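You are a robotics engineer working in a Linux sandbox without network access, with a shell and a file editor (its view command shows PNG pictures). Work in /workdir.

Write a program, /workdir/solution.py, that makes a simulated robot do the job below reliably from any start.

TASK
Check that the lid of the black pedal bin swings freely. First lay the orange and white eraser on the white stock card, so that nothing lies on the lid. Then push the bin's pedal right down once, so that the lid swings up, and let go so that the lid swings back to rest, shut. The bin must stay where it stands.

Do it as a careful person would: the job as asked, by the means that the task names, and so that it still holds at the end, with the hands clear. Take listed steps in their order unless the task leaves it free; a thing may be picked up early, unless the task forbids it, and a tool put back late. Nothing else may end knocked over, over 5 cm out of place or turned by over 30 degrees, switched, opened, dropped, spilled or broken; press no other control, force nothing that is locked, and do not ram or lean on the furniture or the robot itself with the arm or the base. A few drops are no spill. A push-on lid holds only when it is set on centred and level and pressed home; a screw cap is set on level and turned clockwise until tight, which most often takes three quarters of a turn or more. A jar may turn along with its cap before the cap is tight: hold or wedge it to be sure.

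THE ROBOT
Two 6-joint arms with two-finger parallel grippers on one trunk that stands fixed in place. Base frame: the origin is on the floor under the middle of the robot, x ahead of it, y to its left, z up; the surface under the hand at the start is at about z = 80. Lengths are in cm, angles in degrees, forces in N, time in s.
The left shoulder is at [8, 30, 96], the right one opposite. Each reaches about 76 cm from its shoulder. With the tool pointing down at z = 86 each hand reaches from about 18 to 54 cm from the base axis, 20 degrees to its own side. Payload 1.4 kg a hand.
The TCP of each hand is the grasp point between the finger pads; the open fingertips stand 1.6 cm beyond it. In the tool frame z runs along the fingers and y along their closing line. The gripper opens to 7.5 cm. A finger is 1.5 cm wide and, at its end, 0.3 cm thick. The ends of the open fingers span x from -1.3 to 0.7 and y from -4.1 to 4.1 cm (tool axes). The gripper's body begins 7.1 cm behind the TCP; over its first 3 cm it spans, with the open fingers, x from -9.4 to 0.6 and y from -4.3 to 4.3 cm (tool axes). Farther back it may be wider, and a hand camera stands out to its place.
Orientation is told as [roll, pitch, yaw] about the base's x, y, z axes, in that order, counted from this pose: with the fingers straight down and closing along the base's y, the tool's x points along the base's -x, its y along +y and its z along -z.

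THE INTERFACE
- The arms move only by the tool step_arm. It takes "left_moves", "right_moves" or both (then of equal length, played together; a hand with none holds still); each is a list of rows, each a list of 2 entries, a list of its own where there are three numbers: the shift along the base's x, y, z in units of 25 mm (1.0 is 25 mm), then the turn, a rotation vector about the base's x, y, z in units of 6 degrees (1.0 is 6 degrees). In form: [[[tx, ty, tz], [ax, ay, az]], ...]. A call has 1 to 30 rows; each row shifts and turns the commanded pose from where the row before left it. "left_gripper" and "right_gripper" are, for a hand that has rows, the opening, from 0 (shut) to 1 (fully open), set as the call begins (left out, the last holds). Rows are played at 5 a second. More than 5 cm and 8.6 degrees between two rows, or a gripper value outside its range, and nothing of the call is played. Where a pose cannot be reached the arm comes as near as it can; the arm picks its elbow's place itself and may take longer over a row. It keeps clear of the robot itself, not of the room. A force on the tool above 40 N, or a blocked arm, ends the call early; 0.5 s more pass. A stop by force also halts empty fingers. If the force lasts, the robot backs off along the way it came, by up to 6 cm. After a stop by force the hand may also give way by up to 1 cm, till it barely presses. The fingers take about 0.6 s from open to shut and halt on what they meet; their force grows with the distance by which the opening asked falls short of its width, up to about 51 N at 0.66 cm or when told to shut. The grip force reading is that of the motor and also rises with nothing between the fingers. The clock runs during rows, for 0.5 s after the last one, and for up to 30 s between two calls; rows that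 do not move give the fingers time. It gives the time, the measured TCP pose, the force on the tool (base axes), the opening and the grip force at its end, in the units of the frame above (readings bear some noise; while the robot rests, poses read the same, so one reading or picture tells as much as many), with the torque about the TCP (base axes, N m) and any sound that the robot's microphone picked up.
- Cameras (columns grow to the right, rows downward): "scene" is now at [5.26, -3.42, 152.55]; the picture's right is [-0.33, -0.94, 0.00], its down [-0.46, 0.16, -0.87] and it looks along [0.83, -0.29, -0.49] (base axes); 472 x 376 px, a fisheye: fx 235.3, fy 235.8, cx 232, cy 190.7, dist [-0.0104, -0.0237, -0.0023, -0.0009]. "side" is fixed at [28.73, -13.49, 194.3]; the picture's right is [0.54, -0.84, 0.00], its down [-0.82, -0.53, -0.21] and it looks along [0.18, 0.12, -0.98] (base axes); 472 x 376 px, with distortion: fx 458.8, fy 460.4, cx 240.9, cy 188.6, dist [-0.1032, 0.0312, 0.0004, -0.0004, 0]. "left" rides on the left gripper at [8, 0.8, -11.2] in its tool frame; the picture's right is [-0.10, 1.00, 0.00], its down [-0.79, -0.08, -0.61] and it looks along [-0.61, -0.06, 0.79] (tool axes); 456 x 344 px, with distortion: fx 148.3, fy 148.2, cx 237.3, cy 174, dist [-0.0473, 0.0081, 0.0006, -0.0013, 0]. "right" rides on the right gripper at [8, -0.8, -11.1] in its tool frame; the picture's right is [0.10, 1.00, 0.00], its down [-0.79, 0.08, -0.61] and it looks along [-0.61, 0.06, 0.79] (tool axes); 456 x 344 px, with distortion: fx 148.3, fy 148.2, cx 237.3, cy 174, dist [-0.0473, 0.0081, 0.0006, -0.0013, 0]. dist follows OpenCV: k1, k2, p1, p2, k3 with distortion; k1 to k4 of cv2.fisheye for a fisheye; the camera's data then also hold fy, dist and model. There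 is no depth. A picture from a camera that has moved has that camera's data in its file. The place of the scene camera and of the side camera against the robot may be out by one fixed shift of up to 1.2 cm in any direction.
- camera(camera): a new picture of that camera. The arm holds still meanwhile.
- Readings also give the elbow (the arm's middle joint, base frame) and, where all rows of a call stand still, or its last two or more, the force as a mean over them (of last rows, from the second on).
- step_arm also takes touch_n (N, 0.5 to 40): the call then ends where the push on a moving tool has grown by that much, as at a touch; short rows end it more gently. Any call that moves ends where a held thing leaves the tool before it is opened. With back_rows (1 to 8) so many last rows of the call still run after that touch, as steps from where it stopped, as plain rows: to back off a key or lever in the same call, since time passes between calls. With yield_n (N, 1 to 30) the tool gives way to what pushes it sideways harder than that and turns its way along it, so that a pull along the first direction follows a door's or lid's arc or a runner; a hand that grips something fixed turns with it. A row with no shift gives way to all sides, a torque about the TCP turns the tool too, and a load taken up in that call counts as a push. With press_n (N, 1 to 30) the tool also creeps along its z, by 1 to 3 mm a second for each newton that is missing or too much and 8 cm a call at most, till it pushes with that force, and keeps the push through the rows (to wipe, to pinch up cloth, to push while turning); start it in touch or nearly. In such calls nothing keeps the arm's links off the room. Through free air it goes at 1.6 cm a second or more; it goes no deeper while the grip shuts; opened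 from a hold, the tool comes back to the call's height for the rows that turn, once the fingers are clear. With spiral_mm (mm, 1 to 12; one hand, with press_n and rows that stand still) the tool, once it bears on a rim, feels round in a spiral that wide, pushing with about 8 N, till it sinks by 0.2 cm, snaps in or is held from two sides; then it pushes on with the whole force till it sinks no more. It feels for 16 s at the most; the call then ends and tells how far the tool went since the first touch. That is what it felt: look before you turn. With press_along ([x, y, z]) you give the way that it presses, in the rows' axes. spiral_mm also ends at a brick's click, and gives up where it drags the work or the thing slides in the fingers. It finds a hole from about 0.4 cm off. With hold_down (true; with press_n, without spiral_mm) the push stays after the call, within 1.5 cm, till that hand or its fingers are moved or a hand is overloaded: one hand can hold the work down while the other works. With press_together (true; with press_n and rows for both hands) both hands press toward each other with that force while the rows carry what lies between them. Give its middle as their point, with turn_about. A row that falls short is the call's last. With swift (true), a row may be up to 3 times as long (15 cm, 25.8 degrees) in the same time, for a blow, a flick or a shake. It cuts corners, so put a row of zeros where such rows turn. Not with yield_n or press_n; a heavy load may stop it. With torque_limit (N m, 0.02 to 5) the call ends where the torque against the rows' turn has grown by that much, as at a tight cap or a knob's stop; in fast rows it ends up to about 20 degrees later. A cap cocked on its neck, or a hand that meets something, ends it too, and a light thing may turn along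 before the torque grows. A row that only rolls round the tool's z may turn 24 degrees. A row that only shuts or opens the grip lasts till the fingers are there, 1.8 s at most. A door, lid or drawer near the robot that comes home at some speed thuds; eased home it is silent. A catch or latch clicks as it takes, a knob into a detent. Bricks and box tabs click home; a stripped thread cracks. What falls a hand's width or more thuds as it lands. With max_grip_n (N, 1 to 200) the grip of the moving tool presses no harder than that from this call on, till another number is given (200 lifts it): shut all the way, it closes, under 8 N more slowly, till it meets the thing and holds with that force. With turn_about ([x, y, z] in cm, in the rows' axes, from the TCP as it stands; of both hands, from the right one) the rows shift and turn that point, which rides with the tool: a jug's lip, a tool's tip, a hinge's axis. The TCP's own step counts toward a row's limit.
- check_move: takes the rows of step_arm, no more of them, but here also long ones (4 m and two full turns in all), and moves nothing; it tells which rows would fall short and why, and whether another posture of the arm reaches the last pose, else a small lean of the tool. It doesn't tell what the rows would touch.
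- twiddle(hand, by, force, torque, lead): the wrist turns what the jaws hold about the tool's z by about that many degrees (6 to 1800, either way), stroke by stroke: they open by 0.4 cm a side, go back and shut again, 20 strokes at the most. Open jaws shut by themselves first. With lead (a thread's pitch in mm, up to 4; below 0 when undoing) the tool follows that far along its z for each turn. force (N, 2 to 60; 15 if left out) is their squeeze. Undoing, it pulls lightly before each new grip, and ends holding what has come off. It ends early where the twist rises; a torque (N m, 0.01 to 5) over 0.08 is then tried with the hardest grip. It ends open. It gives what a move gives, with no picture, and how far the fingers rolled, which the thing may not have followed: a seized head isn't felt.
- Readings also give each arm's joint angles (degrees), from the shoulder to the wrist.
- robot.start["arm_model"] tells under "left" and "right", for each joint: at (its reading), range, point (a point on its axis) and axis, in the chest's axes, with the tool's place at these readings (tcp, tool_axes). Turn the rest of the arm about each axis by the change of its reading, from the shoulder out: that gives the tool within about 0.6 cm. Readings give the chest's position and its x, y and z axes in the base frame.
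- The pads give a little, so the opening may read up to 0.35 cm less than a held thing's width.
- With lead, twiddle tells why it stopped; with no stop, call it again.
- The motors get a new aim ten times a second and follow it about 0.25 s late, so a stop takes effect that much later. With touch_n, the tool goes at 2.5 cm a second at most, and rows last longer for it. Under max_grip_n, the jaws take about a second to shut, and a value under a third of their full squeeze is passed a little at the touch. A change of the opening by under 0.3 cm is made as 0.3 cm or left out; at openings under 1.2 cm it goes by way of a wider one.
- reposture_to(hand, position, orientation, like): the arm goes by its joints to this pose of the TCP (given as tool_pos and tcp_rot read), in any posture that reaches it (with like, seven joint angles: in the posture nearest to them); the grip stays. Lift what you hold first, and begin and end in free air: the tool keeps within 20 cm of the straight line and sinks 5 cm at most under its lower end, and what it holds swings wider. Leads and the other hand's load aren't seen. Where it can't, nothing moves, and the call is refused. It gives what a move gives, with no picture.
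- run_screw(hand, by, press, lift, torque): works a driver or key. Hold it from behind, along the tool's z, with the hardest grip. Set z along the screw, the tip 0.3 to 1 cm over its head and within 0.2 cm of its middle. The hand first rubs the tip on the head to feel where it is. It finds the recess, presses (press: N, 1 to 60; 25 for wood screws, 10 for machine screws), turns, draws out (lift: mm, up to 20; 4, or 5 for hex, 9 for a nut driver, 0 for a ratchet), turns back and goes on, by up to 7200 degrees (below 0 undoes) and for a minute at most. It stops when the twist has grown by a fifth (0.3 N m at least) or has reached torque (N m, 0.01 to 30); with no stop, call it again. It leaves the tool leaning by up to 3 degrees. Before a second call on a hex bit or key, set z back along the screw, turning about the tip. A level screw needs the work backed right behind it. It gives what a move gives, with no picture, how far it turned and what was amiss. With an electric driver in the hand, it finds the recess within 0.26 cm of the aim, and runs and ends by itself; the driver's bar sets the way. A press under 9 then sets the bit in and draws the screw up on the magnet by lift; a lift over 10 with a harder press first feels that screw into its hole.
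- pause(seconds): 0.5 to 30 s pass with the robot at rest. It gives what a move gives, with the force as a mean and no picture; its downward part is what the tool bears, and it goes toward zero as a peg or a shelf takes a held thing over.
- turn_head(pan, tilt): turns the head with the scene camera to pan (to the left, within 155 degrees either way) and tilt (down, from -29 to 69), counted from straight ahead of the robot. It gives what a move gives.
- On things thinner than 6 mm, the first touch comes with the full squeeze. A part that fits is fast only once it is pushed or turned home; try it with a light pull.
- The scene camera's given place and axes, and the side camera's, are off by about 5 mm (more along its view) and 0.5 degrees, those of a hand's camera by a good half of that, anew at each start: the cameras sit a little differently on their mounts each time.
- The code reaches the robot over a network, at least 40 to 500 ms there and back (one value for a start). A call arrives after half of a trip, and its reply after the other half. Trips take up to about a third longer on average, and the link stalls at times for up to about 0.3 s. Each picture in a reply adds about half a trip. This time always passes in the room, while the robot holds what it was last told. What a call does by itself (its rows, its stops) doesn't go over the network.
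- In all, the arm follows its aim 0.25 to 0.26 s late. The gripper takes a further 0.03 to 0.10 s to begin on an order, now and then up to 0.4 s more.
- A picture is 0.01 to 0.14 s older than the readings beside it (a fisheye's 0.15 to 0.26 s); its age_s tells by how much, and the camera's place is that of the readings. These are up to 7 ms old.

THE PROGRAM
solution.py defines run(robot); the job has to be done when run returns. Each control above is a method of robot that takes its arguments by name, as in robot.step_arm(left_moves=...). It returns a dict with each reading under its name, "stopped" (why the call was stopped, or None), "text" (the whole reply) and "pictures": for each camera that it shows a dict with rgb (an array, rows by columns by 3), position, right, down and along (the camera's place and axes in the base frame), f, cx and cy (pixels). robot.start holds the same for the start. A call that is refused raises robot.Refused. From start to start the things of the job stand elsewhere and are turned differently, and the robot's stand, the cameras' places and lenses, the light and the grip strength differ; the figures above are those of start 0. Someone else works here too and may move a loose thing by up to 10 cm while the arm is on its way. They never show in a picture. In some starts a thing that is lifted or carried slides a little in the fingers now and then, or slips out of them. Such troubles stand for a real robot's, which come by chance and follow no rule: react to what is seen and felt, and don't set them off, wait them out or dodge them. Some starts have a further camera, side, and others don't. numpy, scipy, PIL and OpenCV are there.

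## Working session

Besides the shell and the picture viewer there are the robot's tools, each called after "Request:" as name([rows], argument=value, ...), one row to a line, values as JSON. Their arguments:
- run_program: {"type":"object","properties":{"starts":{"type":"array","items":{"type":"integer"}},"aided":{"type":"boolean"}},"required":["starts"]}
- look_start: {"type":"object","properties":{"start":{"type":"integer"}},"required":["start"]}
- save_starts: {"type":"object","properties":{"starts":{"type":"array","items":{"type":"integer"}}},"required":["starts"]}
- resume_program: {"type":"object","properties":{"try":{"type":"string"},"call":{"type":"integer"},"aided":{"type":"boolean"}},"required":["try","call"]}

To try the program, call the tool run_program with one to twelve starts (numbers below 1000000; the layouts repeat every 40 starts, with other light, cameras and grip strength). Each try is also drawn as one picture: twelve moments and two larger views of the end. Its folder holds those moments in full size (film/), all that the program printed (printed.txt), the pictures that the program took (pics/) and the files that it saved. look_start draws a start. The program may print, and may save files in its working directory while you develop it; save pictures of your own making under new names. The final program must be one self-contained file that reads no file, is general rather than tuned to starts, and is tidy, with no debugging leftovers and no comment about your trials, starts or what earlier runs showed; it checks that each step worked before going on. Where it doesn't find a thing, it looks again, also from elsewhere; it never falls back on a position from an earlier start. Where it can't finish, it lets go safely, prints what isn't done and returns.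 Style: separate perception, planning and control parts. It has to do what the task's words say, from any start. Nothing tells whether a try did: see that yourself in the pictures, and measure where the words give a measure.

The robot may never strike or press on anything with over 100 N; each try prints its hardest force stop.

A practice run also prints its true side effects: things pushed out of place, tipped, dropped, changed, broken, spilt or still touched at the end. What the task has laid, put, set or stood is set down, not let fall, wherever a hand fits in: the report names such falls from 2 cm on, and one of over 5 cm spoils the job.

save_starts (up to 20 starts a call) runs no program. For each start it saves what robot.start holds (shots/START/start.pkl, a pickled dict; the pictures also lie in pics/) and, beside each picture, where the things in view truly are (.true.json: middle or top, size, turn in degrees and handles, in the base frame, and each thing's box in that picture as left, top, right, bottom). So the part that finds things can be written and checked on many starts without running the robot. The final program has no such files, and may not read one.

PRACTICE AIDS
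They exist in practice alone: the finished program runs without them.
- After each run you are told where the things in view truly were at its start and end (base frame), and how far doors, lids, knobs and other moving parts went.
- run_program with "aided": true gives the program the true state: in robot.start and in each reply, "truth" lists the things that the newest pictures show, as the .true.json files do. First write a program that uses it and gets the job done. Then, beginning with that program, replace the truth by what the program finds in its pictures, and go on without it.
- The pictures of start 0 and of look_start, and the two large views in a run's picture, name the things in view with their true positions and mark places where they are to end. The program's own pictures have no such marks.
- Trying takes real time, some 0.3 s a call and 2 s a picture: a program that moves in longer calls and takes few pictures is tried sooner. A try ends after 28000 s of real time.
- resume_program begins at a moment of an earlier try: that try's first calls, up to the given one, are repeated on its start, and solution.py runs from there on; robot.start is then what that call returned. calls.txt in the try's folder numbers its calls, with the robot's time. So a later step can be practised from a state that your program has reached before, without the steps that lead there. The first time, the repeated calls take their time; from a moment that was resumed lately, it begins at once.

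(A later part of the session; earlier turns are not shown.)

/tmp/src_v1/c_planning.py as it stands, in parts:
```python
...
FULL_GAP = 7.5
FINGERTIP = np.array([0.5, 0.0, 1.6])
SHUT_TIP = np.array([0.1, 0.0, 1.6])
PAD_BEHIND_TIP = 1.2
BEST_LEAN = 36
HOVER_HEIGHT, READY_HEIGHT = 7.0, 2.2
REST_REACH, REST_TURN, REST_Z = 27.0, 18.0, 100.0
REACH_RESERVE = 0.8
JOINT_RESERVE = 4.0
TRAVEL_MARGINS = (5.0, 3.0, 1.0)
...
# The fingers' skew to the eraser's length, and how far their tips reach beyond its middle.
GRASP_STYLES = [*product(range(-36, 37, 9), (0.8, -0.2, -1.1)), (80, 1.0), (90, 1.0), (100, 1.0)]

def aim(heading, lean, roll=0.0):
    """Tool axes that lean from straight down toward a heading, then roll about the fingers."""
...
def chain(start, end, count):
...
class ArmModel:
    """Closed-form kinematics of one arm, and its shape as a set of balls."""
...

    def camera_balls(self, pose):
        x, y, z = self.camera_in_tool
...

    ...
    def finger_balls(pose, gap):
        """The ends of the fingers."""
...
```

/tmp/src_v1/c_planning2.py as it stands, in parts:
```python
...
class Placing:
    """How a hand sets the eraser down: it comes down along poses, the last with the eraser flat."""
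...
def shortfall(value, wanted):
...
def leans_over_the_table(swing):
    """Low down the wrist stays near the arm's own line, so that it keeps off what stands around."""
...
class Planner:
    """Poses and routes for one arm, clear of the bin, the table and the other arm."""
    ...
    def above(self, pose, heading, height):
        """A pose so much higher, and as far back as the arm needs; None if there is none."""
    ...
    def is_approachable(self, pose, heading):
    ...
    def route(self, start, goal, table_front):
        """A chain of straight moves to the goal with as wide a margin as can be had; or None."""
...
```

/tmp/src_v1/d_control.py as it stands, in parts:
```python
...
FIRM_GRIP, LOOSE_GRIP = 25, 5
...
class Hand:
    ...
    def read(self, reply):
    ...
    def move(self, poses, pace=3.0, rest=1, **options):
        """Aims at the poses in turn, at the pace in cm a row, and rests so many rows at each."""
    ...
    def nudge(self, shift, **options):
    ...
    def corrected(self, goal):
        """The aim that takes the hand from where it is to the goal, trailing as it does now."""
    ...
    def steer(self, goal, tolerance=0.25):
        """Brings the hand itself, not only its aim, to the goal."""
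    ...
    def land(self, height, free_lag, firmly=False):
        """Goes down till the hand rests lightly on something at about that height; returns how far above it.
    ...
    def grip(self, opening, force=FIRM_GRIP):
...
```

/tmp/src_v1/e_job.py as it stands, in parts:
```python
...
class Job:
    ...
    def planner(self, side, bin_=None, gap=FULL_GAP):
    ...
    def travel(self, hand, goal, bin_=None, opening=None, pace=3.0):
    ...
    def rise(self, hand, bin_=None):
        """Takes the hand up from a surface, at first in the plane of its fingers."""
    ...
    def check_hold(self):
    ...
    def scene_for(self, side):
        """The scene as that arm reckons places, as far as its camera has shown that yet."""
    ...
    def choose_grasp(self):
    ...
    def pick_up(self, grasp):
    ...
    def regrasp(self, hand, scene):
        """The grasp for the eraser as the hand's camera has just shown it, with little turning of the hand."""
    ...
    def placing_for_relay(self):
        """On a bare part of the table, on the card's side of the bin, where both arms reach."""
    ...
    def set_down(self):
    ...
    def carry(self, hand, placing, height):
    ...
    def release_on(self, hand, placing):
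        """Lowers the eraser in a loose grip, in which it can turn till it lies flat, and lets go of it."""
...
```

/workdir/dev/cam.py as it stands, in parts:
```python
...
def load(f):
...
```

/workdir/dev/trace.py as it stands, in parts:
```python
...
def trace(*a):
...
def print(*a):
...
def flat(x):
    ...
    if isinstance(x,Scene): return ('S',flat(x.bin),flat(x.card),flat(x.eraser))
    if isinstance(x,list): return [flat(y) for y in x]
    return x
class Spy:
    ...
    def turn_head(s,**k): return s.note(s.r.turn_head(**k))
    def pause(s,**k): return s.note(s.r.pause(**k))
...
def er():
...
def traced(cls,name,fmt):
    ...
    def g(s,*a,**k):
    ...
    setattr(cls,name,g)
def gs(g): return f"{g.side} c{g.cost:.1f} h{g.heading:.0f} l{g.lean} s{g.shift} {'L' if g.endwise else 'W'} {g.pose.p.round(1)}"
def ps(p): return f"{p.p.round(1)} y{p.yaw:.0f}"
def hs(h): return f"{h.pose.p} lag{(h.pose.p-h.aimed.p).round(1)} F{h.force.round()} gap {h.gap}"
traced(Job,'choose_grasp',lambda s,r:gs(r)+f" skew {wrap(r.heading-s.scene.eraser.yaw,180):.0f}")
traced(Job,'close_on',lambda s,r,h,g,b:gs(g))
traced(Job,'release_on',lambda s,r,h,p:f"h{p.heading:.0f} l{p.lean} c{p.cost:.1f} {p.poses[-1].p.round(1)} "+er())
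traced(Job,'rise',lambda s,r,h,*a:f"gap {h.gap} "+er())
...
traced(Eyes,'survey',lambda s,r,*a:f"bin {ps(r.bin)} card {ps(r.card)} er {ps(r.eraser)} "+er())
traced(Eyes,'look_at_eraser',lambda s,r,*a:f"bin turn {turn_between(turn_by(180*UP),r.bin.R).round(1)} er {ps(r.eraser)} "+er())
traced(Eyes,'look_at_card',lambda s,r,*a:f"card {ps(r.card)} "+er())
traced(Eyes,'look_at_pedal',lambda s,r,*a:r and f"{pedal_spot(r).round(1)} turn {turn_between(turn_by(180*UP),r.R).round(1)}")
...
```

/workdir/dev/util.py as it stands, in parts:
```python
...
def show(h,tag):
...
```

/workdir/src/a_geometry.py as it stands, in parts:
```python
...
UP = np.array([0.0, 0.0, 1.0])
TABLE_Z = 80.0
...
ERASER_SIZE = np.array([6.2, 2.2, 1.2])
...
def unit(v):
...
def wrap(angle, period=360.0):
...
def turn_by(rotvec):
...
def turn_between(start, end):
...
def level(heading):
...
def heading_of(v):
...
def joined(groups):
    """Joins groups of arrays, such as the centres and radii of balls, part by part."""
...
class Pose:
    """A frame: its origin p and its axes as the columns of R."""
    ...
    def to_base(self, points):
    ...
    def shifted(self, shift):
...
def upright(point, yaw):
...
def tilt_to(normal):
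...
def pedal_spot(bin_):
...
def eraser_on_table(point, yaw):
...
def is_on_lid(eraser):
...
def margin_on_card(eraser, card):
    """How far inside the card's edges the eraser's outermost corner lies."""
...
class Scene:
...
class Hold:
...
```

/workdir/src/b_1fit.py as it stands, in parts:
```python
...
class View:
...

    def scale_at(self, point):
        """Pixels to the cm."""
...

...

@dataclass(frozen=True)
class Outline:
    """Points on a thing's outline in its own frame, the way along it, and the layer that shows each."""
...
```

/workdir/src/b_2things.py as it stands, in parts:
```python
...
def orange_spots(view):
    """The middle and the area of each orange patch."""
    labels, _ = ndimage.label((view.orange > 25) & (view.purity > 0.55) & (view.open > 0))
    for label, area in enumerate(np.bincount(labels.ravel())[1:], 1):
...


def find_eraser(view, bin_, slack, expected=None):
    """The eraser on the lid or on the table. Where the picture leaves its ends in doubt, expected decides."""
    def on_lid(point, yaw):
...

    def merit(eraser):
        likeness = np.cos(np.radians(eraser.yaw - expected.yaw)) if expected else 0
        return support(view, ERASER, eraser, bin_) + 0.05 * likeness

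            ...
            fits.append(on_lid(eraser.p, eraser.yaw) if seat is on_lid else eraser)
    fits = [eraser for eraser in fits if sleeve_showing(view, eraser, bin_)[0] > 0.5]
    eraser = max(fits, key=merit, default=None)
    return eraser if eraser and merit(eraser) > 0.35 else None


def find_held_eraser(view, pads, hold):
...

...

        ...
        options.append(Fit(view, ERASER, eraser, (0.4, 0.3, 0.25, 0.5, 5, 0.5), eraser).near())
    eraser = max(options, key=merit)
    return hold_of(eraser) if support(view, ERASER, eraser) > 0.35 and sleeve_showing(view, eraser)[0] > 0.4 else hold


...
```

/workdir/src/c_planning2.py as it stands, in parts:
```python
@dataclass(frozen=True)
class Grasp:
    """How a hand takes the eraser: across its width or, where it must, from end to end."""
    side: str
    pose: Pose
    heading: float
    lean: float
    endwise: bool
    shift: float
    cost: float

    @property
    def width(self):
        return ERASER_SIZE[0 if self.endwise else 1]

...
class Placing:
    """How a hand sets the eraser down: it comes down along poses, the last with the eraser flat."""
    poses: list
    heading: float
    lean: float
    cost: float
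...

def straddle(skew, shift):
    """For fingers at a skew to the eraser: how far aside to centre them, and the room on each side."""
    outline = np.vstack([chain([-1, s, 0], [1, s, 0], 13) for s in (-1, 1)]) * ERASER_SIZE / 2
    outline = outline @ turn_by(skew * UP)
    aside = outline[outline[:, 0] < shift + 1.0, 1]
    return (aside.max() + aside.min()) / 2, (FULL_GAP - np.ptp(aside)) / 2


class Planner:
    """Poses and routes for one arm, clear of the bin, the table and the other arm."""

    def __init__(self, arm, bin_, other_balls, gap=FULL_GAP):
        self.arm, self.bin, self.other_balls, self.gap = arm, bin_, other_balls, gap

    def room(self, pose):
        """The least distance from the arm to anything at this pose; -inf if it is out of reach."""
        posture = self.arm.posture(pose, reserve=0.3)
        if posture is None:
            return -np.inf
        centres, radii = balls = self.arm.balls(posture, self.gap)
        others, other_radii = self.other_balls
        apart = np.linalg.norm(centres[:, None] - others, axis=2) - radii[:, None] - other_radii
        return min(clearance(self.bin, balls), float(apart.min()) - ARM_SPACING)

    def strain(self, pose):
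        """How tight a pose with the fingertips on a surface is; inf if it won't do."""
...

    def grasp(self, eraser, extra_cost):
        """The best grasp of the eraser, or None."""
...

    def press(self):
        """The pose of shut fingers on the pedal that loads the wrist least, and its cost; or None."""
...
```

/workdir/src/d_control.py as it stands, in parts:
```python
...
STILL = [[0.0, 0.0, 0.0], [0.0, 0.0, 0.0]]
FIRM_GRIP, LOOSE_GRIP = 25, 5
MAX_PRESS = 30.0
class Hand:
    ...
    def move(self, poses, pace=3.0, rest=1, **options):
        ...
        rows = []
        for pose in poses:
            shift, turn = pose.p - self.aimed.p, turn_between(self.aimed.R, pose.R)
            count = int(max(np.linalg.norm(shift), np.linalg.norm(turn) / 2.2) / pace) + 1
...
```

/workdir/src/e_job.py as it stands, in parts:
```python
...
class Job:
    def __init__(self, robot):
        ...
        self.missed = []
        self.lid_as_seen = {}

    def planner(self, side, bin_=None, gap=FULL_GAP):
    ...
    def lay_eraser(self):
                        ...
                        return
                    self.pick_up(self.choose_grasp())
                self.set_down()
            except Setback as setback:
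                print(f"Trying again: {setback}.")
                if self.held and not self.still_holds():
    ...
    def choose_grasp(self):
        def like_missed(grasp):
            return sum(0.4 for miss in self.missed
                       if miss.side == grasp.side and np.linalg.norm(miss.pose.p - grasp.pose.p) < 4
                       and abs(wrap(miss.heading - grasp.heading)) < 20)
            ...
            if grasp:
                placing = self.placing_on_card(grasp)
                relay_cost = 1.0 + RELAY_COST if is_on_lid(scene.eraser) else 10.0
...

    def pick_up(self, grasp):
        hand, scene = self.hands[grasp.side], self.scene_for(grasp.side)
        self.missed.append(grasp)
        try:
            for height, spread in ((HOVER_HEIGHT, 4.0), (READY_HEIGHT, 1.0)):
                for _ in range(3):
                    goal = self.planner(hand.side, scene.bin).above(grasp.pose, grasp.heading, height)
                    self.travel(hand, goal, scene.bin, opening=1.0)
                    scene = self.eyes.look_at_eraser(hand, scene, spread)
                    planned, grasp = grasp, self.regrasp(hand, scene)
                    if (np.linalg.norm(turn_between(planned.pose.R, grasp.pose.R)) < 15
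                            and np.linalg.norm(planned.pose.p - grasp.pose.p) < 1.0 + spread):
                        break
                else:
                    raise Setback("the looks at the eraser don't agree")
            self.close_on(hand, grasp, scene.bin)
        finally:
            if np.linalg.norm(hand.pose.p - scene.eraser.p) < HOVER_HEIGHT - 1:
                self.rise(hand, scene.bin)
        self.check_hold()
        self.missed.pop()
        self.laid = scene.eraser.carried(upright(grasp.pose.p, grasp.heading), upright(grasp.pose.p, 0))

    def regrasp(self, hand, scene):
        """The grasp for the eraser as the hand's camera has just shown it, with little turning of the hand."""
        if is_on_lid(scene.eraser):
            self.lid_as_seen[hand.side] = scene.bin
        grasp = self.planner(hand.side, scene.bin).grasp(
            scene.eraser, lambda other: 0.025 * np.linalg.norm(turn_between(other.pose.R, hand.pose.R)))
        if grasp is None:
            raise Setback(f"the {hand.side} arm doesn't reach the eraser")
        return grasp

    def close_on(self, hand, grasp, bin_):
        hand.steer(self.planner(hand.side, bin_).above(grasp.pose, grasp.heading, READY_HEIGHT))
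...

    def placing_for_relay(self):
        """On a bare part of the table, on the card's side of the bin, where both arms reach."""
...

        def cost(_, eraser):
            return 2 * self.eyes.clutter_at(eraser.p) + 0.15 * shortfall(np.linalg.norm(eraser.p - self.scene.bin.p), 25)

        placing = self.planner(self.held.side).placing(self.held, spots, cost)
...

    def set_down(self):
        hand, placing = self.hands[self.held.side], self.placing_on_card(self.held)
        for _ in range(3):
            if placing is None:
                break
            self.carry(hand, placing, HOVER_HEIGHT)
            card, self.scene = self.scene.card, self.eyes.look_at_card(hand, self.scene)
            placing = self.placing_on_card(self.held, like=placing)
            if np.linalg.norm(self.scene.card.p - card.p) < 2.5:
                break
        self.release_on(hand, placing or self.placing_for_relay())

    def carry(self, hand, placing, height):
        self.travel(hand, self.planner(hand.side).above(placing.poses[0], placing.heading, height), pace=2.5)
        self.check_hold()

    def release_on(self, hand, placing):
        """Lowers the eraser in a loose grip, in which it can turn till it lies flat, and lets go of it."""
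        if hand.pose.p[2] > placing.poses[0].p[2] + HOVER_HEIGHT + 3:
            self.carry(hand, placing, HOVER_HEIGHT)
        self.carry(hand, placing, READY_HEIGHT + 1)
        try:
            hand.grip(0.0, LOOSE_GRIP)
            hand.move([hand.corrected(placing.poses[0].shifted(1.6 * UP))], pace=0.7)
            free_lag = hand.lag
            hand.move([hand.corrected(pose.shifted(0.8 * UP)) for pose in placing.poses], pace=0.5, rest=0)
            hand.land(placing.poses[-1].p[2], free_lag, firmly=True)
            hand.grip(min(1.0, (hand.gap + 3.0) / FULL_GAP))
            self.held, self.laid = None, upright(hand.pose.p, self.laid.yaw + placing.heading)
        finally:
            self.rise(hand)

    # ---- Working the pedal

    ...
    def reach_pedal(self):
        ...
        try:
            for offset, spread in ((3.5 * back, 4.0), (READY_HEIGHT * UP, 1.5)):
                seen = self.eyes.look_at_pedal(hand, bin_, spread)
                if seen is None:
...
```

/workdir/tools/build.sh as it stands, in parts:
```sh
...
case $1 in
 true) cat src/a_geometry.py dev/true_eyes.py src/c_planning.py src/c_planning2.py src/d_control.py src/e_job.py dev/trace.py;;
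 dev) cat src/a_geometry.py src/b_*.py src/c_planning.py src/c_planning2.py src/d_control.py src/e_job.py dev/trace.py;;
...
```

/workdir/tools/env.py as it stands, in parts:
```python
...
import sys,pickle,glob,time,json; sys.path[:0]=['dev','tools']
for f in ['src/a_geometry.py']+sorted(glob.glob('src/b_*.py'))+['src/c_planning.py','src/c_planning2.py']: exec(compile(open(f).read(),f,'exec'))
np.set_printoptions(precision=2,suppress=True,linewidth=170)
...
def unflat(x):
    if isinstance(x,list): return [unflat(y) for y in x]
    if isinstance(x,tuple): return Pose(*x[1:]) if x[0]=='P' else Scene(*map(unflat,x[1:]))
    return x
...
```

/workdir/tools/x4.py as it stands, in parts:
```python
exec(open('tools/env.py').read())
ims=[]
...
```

```bash
cd /workdir; python3 - <<'E'
exec(open('tools/ed.py').read())
edit('src/b_2things.py',
'''        likeness = np.cos(np.radians(eraser.yaw - expected.yaw)) if expected else 0
        return support(view, ERASER, eraser, bin_) + 0.05 * likeness''',
'''        near = expected is not None and np.linalg.norm(eraser.p - expected.p) < 7
        return support(view, ERASER, eraser, bin_) + (0.3 * np.cos(np.radians(eraser.yaw - expected.yaw)) if near else 0)''',
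"Where the picture leaves its ends in doubt, expected decides.","On the card its white end hardly shows: expected tells which it is.",
"    fits = [eraser for eraser in fits if sleeve_showing(view, eraser, bin_)[0] > 0.5]\n    eraser = max(fits, key=merit, default=None)\n    return eraser if eraser and merit(eraser) > 0.35 else None",
"    fits = [eraser for eraser in fits if sleeve_showing(view, eraser, bin_)[0] > 0.45]\n    eraser = max(fits, key=merit, default=None)\n    return eraser if eraser and merit(eraser) > 0.55 else None",
"(view.orange > 25) & (view.purity > 0.55)","(view.orange > 25) & (view.purity > 0.5)",
'''    eraser = max(options, key=merit)
    return hold_of(eraser) if support(view, ERASER, eraser) > 0.35 and sleeve_showing(view, eraser)[0] > 0.4 else hold''',
'''    options = [eraser for eraser in options if np.greater(sleeve_showing(view, eraser), (0.45, 80)).all()]
    eraser = max(options, key=merit, default=None)
    return hold_of(eraser) if eraser and support(view, ERASER, eraser) > 0.55 else hold''')
open('src/b_3eyes.py','w').write('''

def has_moved(before, after):
    """Whether the eraser lies elsewhere against the bin in one scene than in the other."""
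    eraser = before.with_bin(after.bin).eraser
    return np.linalg.norm(eraser.p - after.eraser.p) > 1.2 or abs(wrap(eraser.yaw - after.eraser.yaw)) > 15


class Eyes:
    """Takes pictures and finds the things in them.

    The head finds them on the table. A hand's camera then finds them as that arm reckons places,
    which takes out the centimetres by which the arm's readings are off.
    """
    HEAD_AIMS = ((-5, 45), (15, 52), (-25, 52), (0, 30))
    HEAD_SLACK, HAND_SLACK = (0.05, 0.05), (1.0, 2.5)
    FIRST_LOOK, NEXT_LOOK = (1.5, 1.5, 1.5, 3, 3, 2), (0.3, 0.5, 0.6, 1, 1.5, 1)

    def __init__(self, robot, hands):
        self.robot, self.hands = robot, hands
        self.head_aim = None
        self.head_place = np.array(robot.start["pictures"]["scene"]["position"], float)
        self.head_error = 0.0
        self.overview = None
        self.surveyed = None
        self.seen_twice = False

    def view(self, camera):
        balls = joined([hand.balls() for hand in self.hands.values()])
        return View(self.robot.camera(camera=camera)["pictures"][camera], balls)

    def head_view(self, head_aim=None):
        head_aim = head_aim or self.head_aim
        if head_aim != self.head_aim:
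            self.robot.turn_head(pan=head_aim[0], tilt=head_aim[1])
            self.robot.pause(seconds=0.5)
            self.head_aim = head_aim
        return self.view("scene").raised(self.head_error)

    def overviews(self):
        """Views of the whole table, each with the bin, and with the camera's height set right by the bin."""
        cameras = [self.HEAD_AIMS[0], *(["side"] if "side" in self.robot.start["pictures"] else []),
                   *self.HEAD_AIMS[1:]]
        for camera in cameras:
            view = self.view(camera) if camera == "side" else self.head_view(camera)
            bin_ = find_bin(view)
            if bin_:
                error = TABLE_Z - bin_.p[2]
                self.head_error += 0.0 if camera == "side" else error
                yield view.raised(error), bin_.shifted(error * UP)

    def survey(self, expected=None):
        """Finds all three things, from other angles too where one is missing."""
        card = eraser = found_bin = None
        for view, bin_ in self.overviews():
            seen = find_eraser(view, bin_, self.HEAD_SLACK, expected)
            if seen:
                self.overview, found_bin, eraser = view, bin_, seen
            card = find_card(view, bin_, upright([*WORK_AREA.mean(axis=0), TABLE_Z], 0), 48, self.HEAD_SLACK) or card
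            if card and eraser:
                before, self.surveyed = self.surveyed, Scene(found_bin, card, eraser)
                self.seen_twice = before is not None and not has_moved(before, self.surveyed)
                return self.surveyed
        raise Setback(f"the {'card' if eraser else 'eraser'} isn't to be seen")

    def look_at_lid(self, hand, scene):
        """From where the hand's camera has the whole lid in view."""
        bin_ = refine_bin(self.view(hand.side), scene.bin, scene.eraser.p, self.FIRST_LOOK)
        if bin_ is None:
            raise Setback("the hand's camera doesn't make out the lid")
        return scene.with_bin(bin_)

    def check_unmoved(self):
        """Looks from above whether the eraser still lies as surveyed, unless the arm hides it."""
        for view, bin_ in islice(self.overviews(), 1 + ("side" in self.robot.start["pictures"])):
            expected = self.surveyed.with_bin(bin_)
            around = expected.eraser.p + grid((-4, 0, 4), (-4, 0, 4), [0])
            if view.shows(view.project(around)).all():
                seen = find_eraser(view, bin_, self.HEAD_SLACK)
                if (seen is None and not self.seen_twice) or (seen and has_moved(expected, replace(expected, eraser=seen))):
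                    raise Setback("the eraser isn't where it was")
                return

    def look_at_eraser(self, hand, scene):
        """From close by. On the lid it shows only from the side, so there the lid tells most of its place."""
        view = self.view(hand.side)
        if is_on_lid(scene.eraser):
            scene = scene.with_bin(refine_bin(view, scene.bin, scene.eraser.p, self.NEXT_LOOK) or scene.bin)
        elif seen := find_eraser(view, scene.bin, self.HAND_SLACK, scene.eraser):
            return replace(scene, eraser=seen)
        purity, area = sleeve_showing(view, scene.eraser, scene.bin, blur=3)
        if area > 80 and purity < 0.35 and not self.seen_twice:
            raise Setback("the eraser isn't where it was")
        if area > 80 and purity > 0.35:
            sight = upright(scene.eraser.p, heading_of(scene.eraser.p - view.pose.p))
            fit = Fit(view, ERASER, scene.eraser, (0.2, 0.5, 0.2, 0.5, 0.5, 2), sight, scene.bin)
            return replace(scene, eraser=fit.near())
        return scene

    def look_at_card(self, hand, scene, hold):
        """The scene with the card as the hand's camera shows it, and how the eraser sits in that hand."""
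        view = self.view(hand.side)
        card = (find_card(view, scene.bin, scene.card, 13, self.HAND_SLACK)
                or find_card(self.head_view(), scene.bin, scene.card, 13, self.HEAD_SLACK))
        if not hold.endwise:
            pads = Pose(hand.pose.to_base(PADS), hand.pose.R @ aim(0, hold.lean).T)
            hold = find_held_eraser(view.with_arms(), pads, hold)
        return replace(scene, card=card or scene.card), hold

    def look_at_pedal(self, hand, bin_, slack):
        return refine_bin(self.view(hand.side), bin_, pedal_spot(bin_), slack)

    def lid_angle(self):
        return lid_angle(self.head_view(self.HEAD_AIMS[0]), self.surveyed.bin)

    def clutter_at(self, point):
        return clutter(self.overview, point)
''')
edit('src/b_1fit.py',"    def scale_at(",'''    def with_arms(self):
        """The same view, not leaving out the parts where the arms show."""
        view = copy(self)
        view.open = np.ones_like(self.open)
        return view

    def scale_at(''')
edit('src/c_planning.py',
"PAD_BEHIND_TIP = 1.2\n","PADS = np.array([0.0, 0.0, 0.6])\n",
"HOVER_HEIGHT, READY_HEIGHT = 7.0, 2.2\n","HOVER_HEIGHT, READY_HEIGHT = 7.0, 2.2\nLOOKOUT_RANGE = 25.0\nSWEEP_COST = 2.0\n",
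"GRASP_STYLES = [*product(range(-36, 37, 9), (0.8, -0.2, -1.1)), (80, 1.0), (90, 1.0), (100, 1.0)]",
"GRASP_STYLES = [*product(range(-45, 46, 9), (0.8, 0.2, -0.4, -1.1)), (90, 1.0), (90, 0.4)]",
"    def camera_balls(",'''    def within_reach(self, pose):
        """The pose, drawn in toward the shoulder as far as the arm needs."""
        inward = unit(self.base - pose.to_base(self.wrist_in_tool))
        nearer = (pose.shifted(pull * inward) for pull in np.arange(0, 3, 0.2))
        return next((other for other in nearer if self.posture(other, reserve=0.25)), pose)

    def camera_balls(''')
edit('src/c_planning2.py',
("class Grasp:","@dataclass(frozen=True)\nclass Placing"),'''class Grasp:
    """How a hand takes the eraser: across its width or, where it must, from end to end.

    With a sweep the fingers don't shut: one of them pushes the eraser's near end that far, into line with them.
    """
    pose: Pose
    heading: float
    hold: Hold
    sweep: np.ndarray
    cost: float


''',
("def straddle(","class Planner"),'''def straddle(skew, shift):
    """For fingers at a skew to the eraser: how far aside to centre them, and the room on each side."""
    outline = np.vstack([chain([-1, s, 0], [1, s, 0], 13) for s in (-1, 1)]) * ERASER_SIZE / 2
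    outline = outline @ turn_by(skew * UP)
    aside = outline[outline[:, 0] < shift + 1.0, 1]
    return (aside.max() + aside.min()) / 2, (FULL_GAP - np.ptp(aside)) / 2


def bite(skew, shift):
    """How far the fingertips reach past the corner of the eraser that they meet."""
    return shift + abs(ERASER_SIZE * [1, -1, 0] / 2 @ level(abs(skew)))


def squeezes_out(skew, shift):
    """Whether fingers that shut like this might shoot the eraser out instead of lining it up."""
    return bite(skew, shift) < 1.4 + 0.06 * shortfall(18, abs(wrap(skew, 90)))


def distance_to_line(points, start, end):
    way = end - start
    part = np.clip((points - start) @ way / (way @ way), 0, 1)
    return np.linalg.norm(points - start - part[:, None] * way, axis=1)


''',
("    def grasp(self","    def press(self"),'''    def lookout(self, grasp, head):
        """A pose behind the grasp, with the whole lid in the hand's view and the eraser in the head's."""
        hover, options = self.above(grasp.pose, grasp.heading, HOVER_HEIGHT), []
        for angle, back in product(range(-60, 61, 30), range(0, 21, 4)):
            pose = hover.shifted(-back * level(grasp.heading + angle))
            posture = self.arm.posture(pose)
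            if posture and self.room(pose) > 4.0:
                sight = (self.bin.p - pose.to_base(self.arm.camera_in_tool))[:2]
                centres, radii = joined([self.arm.balls(posture, self.gap), self.arm.finger_balls(pose, self.gap)])
                hides = (distance_to_line(centres, head, grasp.pose.p) - radii).min() < 4.5
                options.append((0.05 * back + 0.5 * shortfall(np.linalg.norm(sight), LOOKOUT_RANGE) + 1.5 * hides
                                + 0.05 * shortfall(20, abs(wrap(heading_of(sight) - grasp.heading))), pose))
        return min(options, key=lambda option: option[0])[1]

    def grasps(self, eraser, skew, shift, heading):
        """The grasps of one style, at each lean that will do."""
        slope, swing = tilt_to(eraser.R[:, 2]), abs(wrap(heading - heading_of(eraser.p - self.arm.base)))
        aside, room = straddle(skew, shift)
        ahead, across, sweep = slope @ level(heading), slope @ level(heading + 90), np.zeros(3)
        cost = 0.8 * shortfall(room, 2.0) + 0.004 * swing
        if squeezes_out(skew, shift):
            cost += SWEEP_COST + 0.8 * shortfall(bite(skew, shift), 1.8)
            sweep = -np.sign(aside) * (abs(aside) + (FULL_GAP - ERASER_SIZE[1]) / 2 + 0.5) * across
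        else:
            cost += 0.45 * shortfall(bite(skew, shift), 3.4) + 0.015 * abs(wrap(skew, 90))
        if swing > (65 if is_on_lid(eraser) else 100) or bite(skew, shift) < 0.6:
            return
        tip = eraser.to_base([0, 0, -ERASER_SIZE[2] / 2]) + shift * ahead + aside * across
        yaw = 90 * round((eraser.yaw - heading) / 90) if skew == 90 else 180 * round((eraser.yaw - heading) / 180)
        for lean in range(44, 90, 3) if is_on_lid(eraser) else leans_over_the_table(swing):
            axes = slope @ aim(heading, lean)
            pose = Pose(tip - axes @ FINGERTIP, axes)
            strain = self.strain(pose)
            if sweep.any():
                strain = max(strain, self.strain(pose.shifted(sweep)))
            if np.isfinite(strain):
                hold = Hold(self.arm.side, lean, (eraser.p - pose.to_base(PADS)) @ ahead, yaw)
                yield Grasp(pose, heading, hold, sweep,
                            cost + strain + 0.015 * abs(lean - BEST_LEAN) + 0.03 * shortfall(75, lean))

    def grasp(self, eraser, extra_cost):
        """The best grasp of the eraser, or None."""
        options = [replace(grasp, cost=grasp.cost + extra_cost(grasp))
                   for (skew, shift), flip in product(GRASP_STYLES, (0, 180))
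                   for grasp in self.grasps(eraser, skew, shift, wrap(eraser.yaw + skew + flip))]
        options.sort(key=lambda option: option.cost)
        return next((g for g in options if self.is_approachable(g.pose, g.heading)), None)

    def placing(self, hold, spots, extra_cost):
        """The best way to set the held eraser down on one of the spots, or None."""
        options = []
        ways = [(swing, lean) for swing in range(-60, 61, 10) for lean in leans_over_the_table(swing)]
        for spot, (swing, lean) in product(spots, ways):
            heading = heading_of(spot - self.arm.base) + swing
            axes = aim(heading, lean)
            flat = Pose(spot - hold.ahead * level(heading) - np.append((axes @ PADS)[:2], (axes @ FINGERTIP)[2]), axes)
            cost = self.strain(flat) + 0.03 * abs(lean - hold.lean) + 0.003 * abs(swing)
            if np.isfinite(cost):
                placing = Placing(self.lowering(hold, flat, heading, hold.lean - lean),
                                  eraser_on_table(spot, heading + hold.yaw), heading, lean, cost)
                options.append(replace(placing, cost=cost + extra_cost(placing)))
        options.sort(key=lambda option: option.cost)
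        return next((p for p in options if np.isfinite(p.cost) and self.is_approachable(p.poses[0], p.heading)), None)

    @staticmethod
    def lowering(hold, flat, heading, tilt):
        """A tilted eraser lands on its low end; the hand then goes round that end till it lies flat."""
        low_side = np.sign(tilt)
        lever = max(0.0, ERASER_SIZE[int(hold.endwise)] / 2 + low_side * hold.ahead)
        return [flat.shifted(lever * (low_side * (1 - np.cos(angle)) * level(heading) + np.sin(angle) * UP))
                for angle in np.radians(np.linspace(min(abs(tilt), 80), 0, 4))]

''',
"    poses: list\n","    poses: list\n    eraser: Pose\n")
edit('src/d_control.py',
"        for pose in poses:\n            shift","        for pose in map(self.arm.within_reach, poses):\n            shift",
"FIRM_GRIP, LOOSE_GRIP = 25, 5","FIRM_GRIP, GENTLE_GRIP = 25, 5")
edit('src/e_job.py',
"        self.lid_as_seen = {}\n","        self.failed_placings = 0\n        self.lid_as_seen = {}\n",
("                    self.pick_up(self.choose_grasp())","            except Setback as setback:\n                print(f\"Trying"),
"                    self.pick_up(self.choose_grasp())\n                if self.held:\n                    self.set_down()\n",
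"if miss.side == grasp.side and","if miss.hold.side == grasp.hold.side and",
"self.placing_on_card(grasp)","self.placing_on_card(grasp.hold)",
("    def pick_up(","    def regrasp("),'''    def pick_up(self, grasp):
        """Takes the eraser; where there is no safe grasp of it, only turns it for the next round."""
        hand, scene = self.hands[grasp.hold.side], self.scene_for(grasp.hold.side)
        self.missed.append(grasp)
        if is_on_lid(scene.eraser):
            self.travel(hand, self.planner(hand.side, scene.bin).lookout(grasp, self.eyes.head_place), scene.bin, 1.0)
            scene = self.eyes.look_at_lid(hand, scene)
            self.eyes.check_unmoved()
            grasp = self.regrasp(hand, scene)
        try:
            for height, leeway in ((HOVER_HEIGHT, 4.0), (READY_HEIGHT, 2.0)):
                for _ in range(3):
                    goal = self.planner(hand.side, scene.bin).above(grasp.pose, grasp.heading, height)
                    self.travel(hand, goal, scene.bin, opening=1.0)
                    scene = self.eyes.look_at_eraser(hand, scene)
                    planned, grasp = grasp, self.regrasp(hand, scene)
                    if (np.linalg.norm(turn_between(planned.pose.R, grasp.pose.R)) < 15
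                            and np.linalg.norm(planned.pose.p - grasp.pose.p) < leeway):
                        break
                else:
                    raise Setback("the looks at the eraser don't agree")
            self.straddle_eraser(hand, grasp, scene.bin)
            if grasp.sweep.any():
                hand.sweep(grasp.sweep)
            else:
                self.close_on(hand, grasp.hold)
        finally:
            if np.linalg.norm(hand.pose.p - scene.eraser.p) < HOVER_HEIGHT:
                self.rise(hand, scene.bin)
        if self.held:
            self.check_hold()
            self.missed.pop()

''',
("    def close_on(","    def placing_for_relay("),'''    def straddle_eraser(self, hand, grasp, bin_):
        hand.steer(self.planner(hand.side, bin_).above(grasp.pose, grasp.heading, READY_HEIGHT))
        hand.move([hand.corrected(grasp.pose.shifted(1.1 * UP))], pace=0.7)
        if hand.land(grasp.pose.p[2], hand.lag) > (0.9 if is_on_lid(self.scene.eraser) else 1.5):
            raise Setback("the fingers didn't get down beside the eraser")

    def close_on(self, hand, hold):
        """Shuts gently first, and firmly only on what is as wide as the eraser."""
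        self.laid = None
        for force in (GENTLE_GRIP, FIRM_GRIP):
            hand.grip(0.0, force)
            gap = hand.gap
            if np.abs(gap + 0.05 - ERASER_SIZE).min() > 0.45 or hold.endwise != (gap > ERASER_SIZE[:2].mean()):
                hand.grip(1.0)
                raise Setback(f"the fingers shut to {gap:.1f} cm, which isn't the eraser")
        self.held = hold

    def placing_on_card(self, hold, like=None):
        def cost(placing):
            margin = margin_on_card(placing.eraser, self.scene.card)
            change = abs(wrap(placing.heading - like.heading)) + abs(placing.lean - like.lean) if like else 0
            off_middle = np.linalg.norm((placing.eraser.p - self.scene.card.p)[:2])
            return 0.8 * shortfall(margin, 1.6) + 0.2 * off_middle + 0.01 * change if margin > 0.3 else np.inf

        spots = self.scene.card.to_base([[along, 0, 0] for along in (-2.2, 0, 2.2)])
        return self.planner(hold.side).placing(hold, spots, cost)

''',
'''        def cost(_, eraser):
            return 2 * self.eyes.clutter_at(eraser.p) + 0.15 * shortfall(np.linalg.norm(eraser.p - self.scene.bin.p), 25)
''','''        def cost(placing):
            spot = placing.eraser.p
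            return 2 * self.eyes.clutter_at(spot) + 0.15 * shortfall(np.linalg.norm(spot - self.scene.bin.p), 25)
''',
("    def set_down(","    def carry("),'''    def set_down(self):
        """On the card; on the table where this arm doesn't get it there."""
        hand = self.hands[self.held.side]
        placing = self.placing_on_card(self.held) if self.failed_placings < 2 else None
        self.failed_placings += 1
        for _ in range(3):
            if placing is None:
                break
            self.carry(hand, placing, HOVER_HEIGHT)
            card = self.scene.card
            self.scene, self.held = self.eyes.look_at_card(hand, self.scene, self.held)
            placing = self.placing_on_card(self.held, like=placing)
            if np.linalg.norm(self.scene.card.p - card.p) < 2.5:
                break
        self.release_on(hand, placing or self.placing_for_relay())
        self.failed_placings = 0

''',
("        self.carry(hand, placing, READY_HEIGHT + 1)","        finally:\n            self.rise(hand)"),'''        self.carry(hand, placing, READY_HEIGHT + 1)
        try:
            hand.move([hand.corrected(placing.poses[0].shifted(1.6 * UP))], pace=0.7)
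            free_lag = hand.lag
            hand.nudge(-0.8 * UP)
            self.laid = placing.eraser
            hand.grip(0.0, GENTLE_GRIP)
            start = hand.aimed.p - placing.poses[0].p
            hand.move([Pose(pose.p + start, hand.aimed.R) for pose in placing.poses[1:]], pace=0.5, rest=0)
            hand.land(placing.poses[-1].p[2], free_lag, firmly=True)
            hand.grip(min(1.0, (hand.gap + 3.0) / FULL_GAP))
            self.held = None
''',
"in a loose grip, in which","in a gentle grip, in which",
"for offset, spread in ((3.5 * back, 4.0), (READY_HEIGHT * UP, 1.5)):\n                seen = self.eyes.look_at_pedal(hand, bin_, spread)",
"for offset, slack in ((3.5 * back, Eyes.FIRST_LOOK), (READY_HEIGHT * UP, Eyes.NEXT_LOOK)):\n                seen = self.eyes.look_at_pedal(hand, bin_, slack)")
edit('src/d_control.py',"    def press(",'''    def sweep(self, way):
        """From resting on a surface, goes just over it along the way, and a little back."""
        over = self.aimed.shifted(0.9 * UP)
        self.move([over, over.shifted(way + 0.4 * unit(way)), over.shifted(way - 2 * unit(way))], pace=0.4, rest=2)

    def press(''')
edit('dev/trace.py',
"{g.side} c{g.cost:.1f} h{g.heading:.0f} l{g.lean} s{g.shift} {'L' if g.endwise else 'W'} {g.pose.p.round(1)}","{g.hold.side} c{g.cost:.1f} h{g.heading:.0f} l{g.hold.lean} a{g.hold.ahead:.1f} {'L' if g.hold.endwise else 'W'}{' SWEEP' if g.sweep.any() else ''} {g.pose.p.round(1)}",
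"traced(Job,'close_on',","traced(Hand,'sweep',lambda s,r,w:hs(s)+' '+er())\ntraced(Job,'straddle_eraser',",
"traced(Eyes,'look_at_eraser',","traced(Eyes,'check_unmoved',lambda s,r:None)\nfor _n in('look_at_lid','look_at_eraser'): traced(Eyes,_n,",
'''f"card {ps(r.card)} "+er()''','''f"card {ps(r[0].card)} tilt {r[1].lean-np.degrees(np.arccos(-a[0].pose.R[2,2])):.0f} a{r[1].ahead:.1f} "+er()''',
"    if isinstance(x,list):","    if isinstance(x,Hold): return ('H',x.side,x.lean,x.ahead,x.yaw)\n    if isinstance(x,tuple): return list(x)\n    if isinstance(x,list):",
"{p.poses[-1].p.round(1)} \"+er()","{p.eraser.p.round(1)} \"+er()")
edit('tools/env.py',"return Pose(*x[1:]) if x[0]=='P' else","return Pose(*x[1:]) if x[0]=='P' else Hold(*x[1:]) if x[0]=='H' else")
E
tools/build.sh dev
cat > tools/p3.py <<'E'
exec(open('tools/env.py').read())
from t2 import truth
from multiprocessing import Pool
st=pickle.load(open('shots/0/start.pkl','rb')); A={k:ArmModel(st,k) for k in('left','right')}
rest={k:A[k].balls(A[k].posture(A[k].rest),7.5) for k in A}
def one(s):
    S=true_scene(truth(s)); out=f'{s:2}'; t0=time.time()
    for k,o in(('left','right'),('right','left')):
        P=Planner(A[k],S.bin,rest[o]); g=P.grasp(S.eraser,lambda g:0)
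        if not g: out+=' | -'.ljust(62); continue
        lo=P.lookout(g,np.array([5.3,-3.4,152.5])); c=lo.to_base(A[k].camera_in_tool); ce,ra=joined([A[k].balls(A[k].posture(lo),7.5),A[k].finger_balls(lo,7.5)])
        out+=f" | c{g.cost:.1f} sk{wrap(g.heading-S.eraser.yaw,180):.0f} l{g.hold.lean} a{g.hold.ahead:.1f} y{g.hold.yaw} {'SW' if g.sweep.any() else ''} rng{np.hypot(*(c-S.bin.p)[:2]):.0f} los{(distance_to_line(ce,np.array([5.3,-3.4,152.5]),g.pose.p)-ra).min():.0f} rt{len(P.route(A[k].rest,lo,-99) or [])}".ljust(62)
    return out+f'{time.time()-t0:.1f}'
with Pool(2) as p: print('\n'.join(p.map(one,range(30))))
E
python3 tools/p3.py | sed 's/   */  /g'
```

```text
 0 | c1.0 sk0 l83 a0.7 y0  rng25 los5 rt1  | c1.1 sk0 l83 a0.1 y0  rng35 los5 rt1  0.5
 1 | c7.9 sk45 l86 a1.4 y0 SW rng25 los8 rt1  | c0.9 sk-9 l74 a0.0 y-180  rng28 los7 rt1  0.4
 2 | c7.6 sk-36 l86 a2.1 y-180 SW rng30 los6 rt1  | c0.7 sk9 l62 a-0.2 y-180  rng31 los7 rt1  0.5
 3 | c4.8 sk-9 l86 a2.1 y0  rng26 los6 rt1  | c3.1 sk-90 l86 a-0.0 y-90  rng27 los6 rt1  0.3
 4 | c3.3 sk18 l83 a2.0 y180  rng26 los8 rt1  | c2.0 sk-27 l80 a0.1 y0  rng26 los6 rt1  0.4
 5 | c0.8 sk0 l77 a0.7 y0  rng26 los6 rt1  | c2.0 sk27 l83 a0.1 y0  rng27 los-1 rt2  0.6
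 6 | c1.8 sk0 l86 a1.4 y0  rng30 los6 rt1  | c0.5 sk0 l65 a-0.1 y0  rng34 los5 rt1  0.7
 7 | c3.0 sk18 l89 a1.4 y0  rng25 los8 rt1  | c5.9 sk-36 l83 a2.0 y-180 SW rng25 los7 rt1  0.3
 8 | c4.6 sk-45 l86 a1.4 y0 SW rng26 los5 rt1  | c0.9 sk9 l74 a0.6 y0  rng29 los5 rt1  0.4
 9 | c5.6 sk-27 l89 a2.1 y0 SW rng25 los6 rt1  | c3.0 sk27 l77 a0.7 y0  rng27 los6 rt1  0.4
10 | c1.2 sk-0 l80 a1.3 y180  rng29 los7 rt1  | c2.2 sk90 l65 a-0.3 y90  rng28 los6 rt1  0.5
11 | c5.6 sk36 l86 a2.1 y180 SW rng25 los6 rt1  | c0.9 sk0 l77 a0.7 y0  rng26 los8 rt1  0.4
12 | c3.8 sk0 l89 a2.1 y0  rng25 los6 rt1  | c4.5 sk-90 l83 a0.5 y-90  rng25 los5 rt1  0.3
13 | -  | c4.3 sk-27 l89 a0.8 y-180  rng25 los8 rt1  0.2
14 | c7.0 sk-45 l89 a1.4 y-180 SW rng27 los7 rt1  | c1.7 sk18 l77 a1.3 y-180  rng29 los5 rt1  0.4
15 | c2.6 sk18 l83 a2.0 y0  rng25 los8 rt1  | c2.1 sk-90 l65 a-0.3 y-90  rng30 los5 rt1  0.4
16 | -  | c2.4 sk-27 l86 a0.8 y0  rng25 los7 rt1  0.2
17 | c3.2 sk-90 l83 a0.5 y-90  rng25 los6 rt1  | c2.0 sk-9 l80 a2.0 y-180  rng28 los7 rt1  0.3
18 | -  | c1.6 sk-9 l77 a1.3 y-180  rng28 los6 rt1  0.3
19 | c1.3 sk-18 l77 a0.1 y-180  rng32 los6 rt1  | c2.6 sk-18 l86 a0.8 y-180  rng28 los1 rt2  0.5
20 | c0.9 sk9 l77 a0.1 y0  rng25 los7 rt1  | c2.0 sk-27 l80 a0.1 y-180  rng24 los5 rt1  0.5
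21 | c1.6 sk-9 l86 a0.8 y0  rng29 los7 rt1  | c1.2 sk18 l71 a0.6 y0  rng38 los5 rt1  0.5
22 | c1.0 sk-0 l83 a0.7 y180  rng30 los6 rt1  | c2.3 sk-0 l89 a2.1 y180  rng36 los7 rt1  0.4
23 | c1.1 sk-9 l80 a0.7 y180  rng30 los6 rt1  | c1.3 sk-9 l80 a0.7 y180  rng25 los-2 rt2  0.7
24 | c1.0 sk9 l77 a0.1 y0  rng27 los8 rt1  | c2.5 sk-18 l77 a2.0 y-180  rng27 los9 rt1  0.5
25 | c3.9 sk-18 l77 a2.0 y0  rng27 los7 rt1  | c1.8 sk27 l62 a-0.2 y0  rng33 los6 rt1  0.5
26 | c3.8 sk-36 l80 a1.3 y-180 SW rng26 los6 rt1  | c1.7 sk18 l74 a1.9 y-180  rng28 los6 rt1  0.5
27 | c1.1 sk0 l86 a0.2 y0  rng26 los7 rt1  | c1.9 sk27 l80 a0.1 y0  rng27 los-1 rt2  0.5
28 | c1.8 sk-18 l83 a1.3 y0  rng30 los6 rt1  | c2.3 sk-9 l83 a1.3 y0  rng28 los5 rt1  0.4
29 | c2.6 sk-90 l77 a-0.1 y90  rng26 los8 rt1  | c0.7 sk0 l71 a0.6 y0  rng28 los5 rt1  0.5
```

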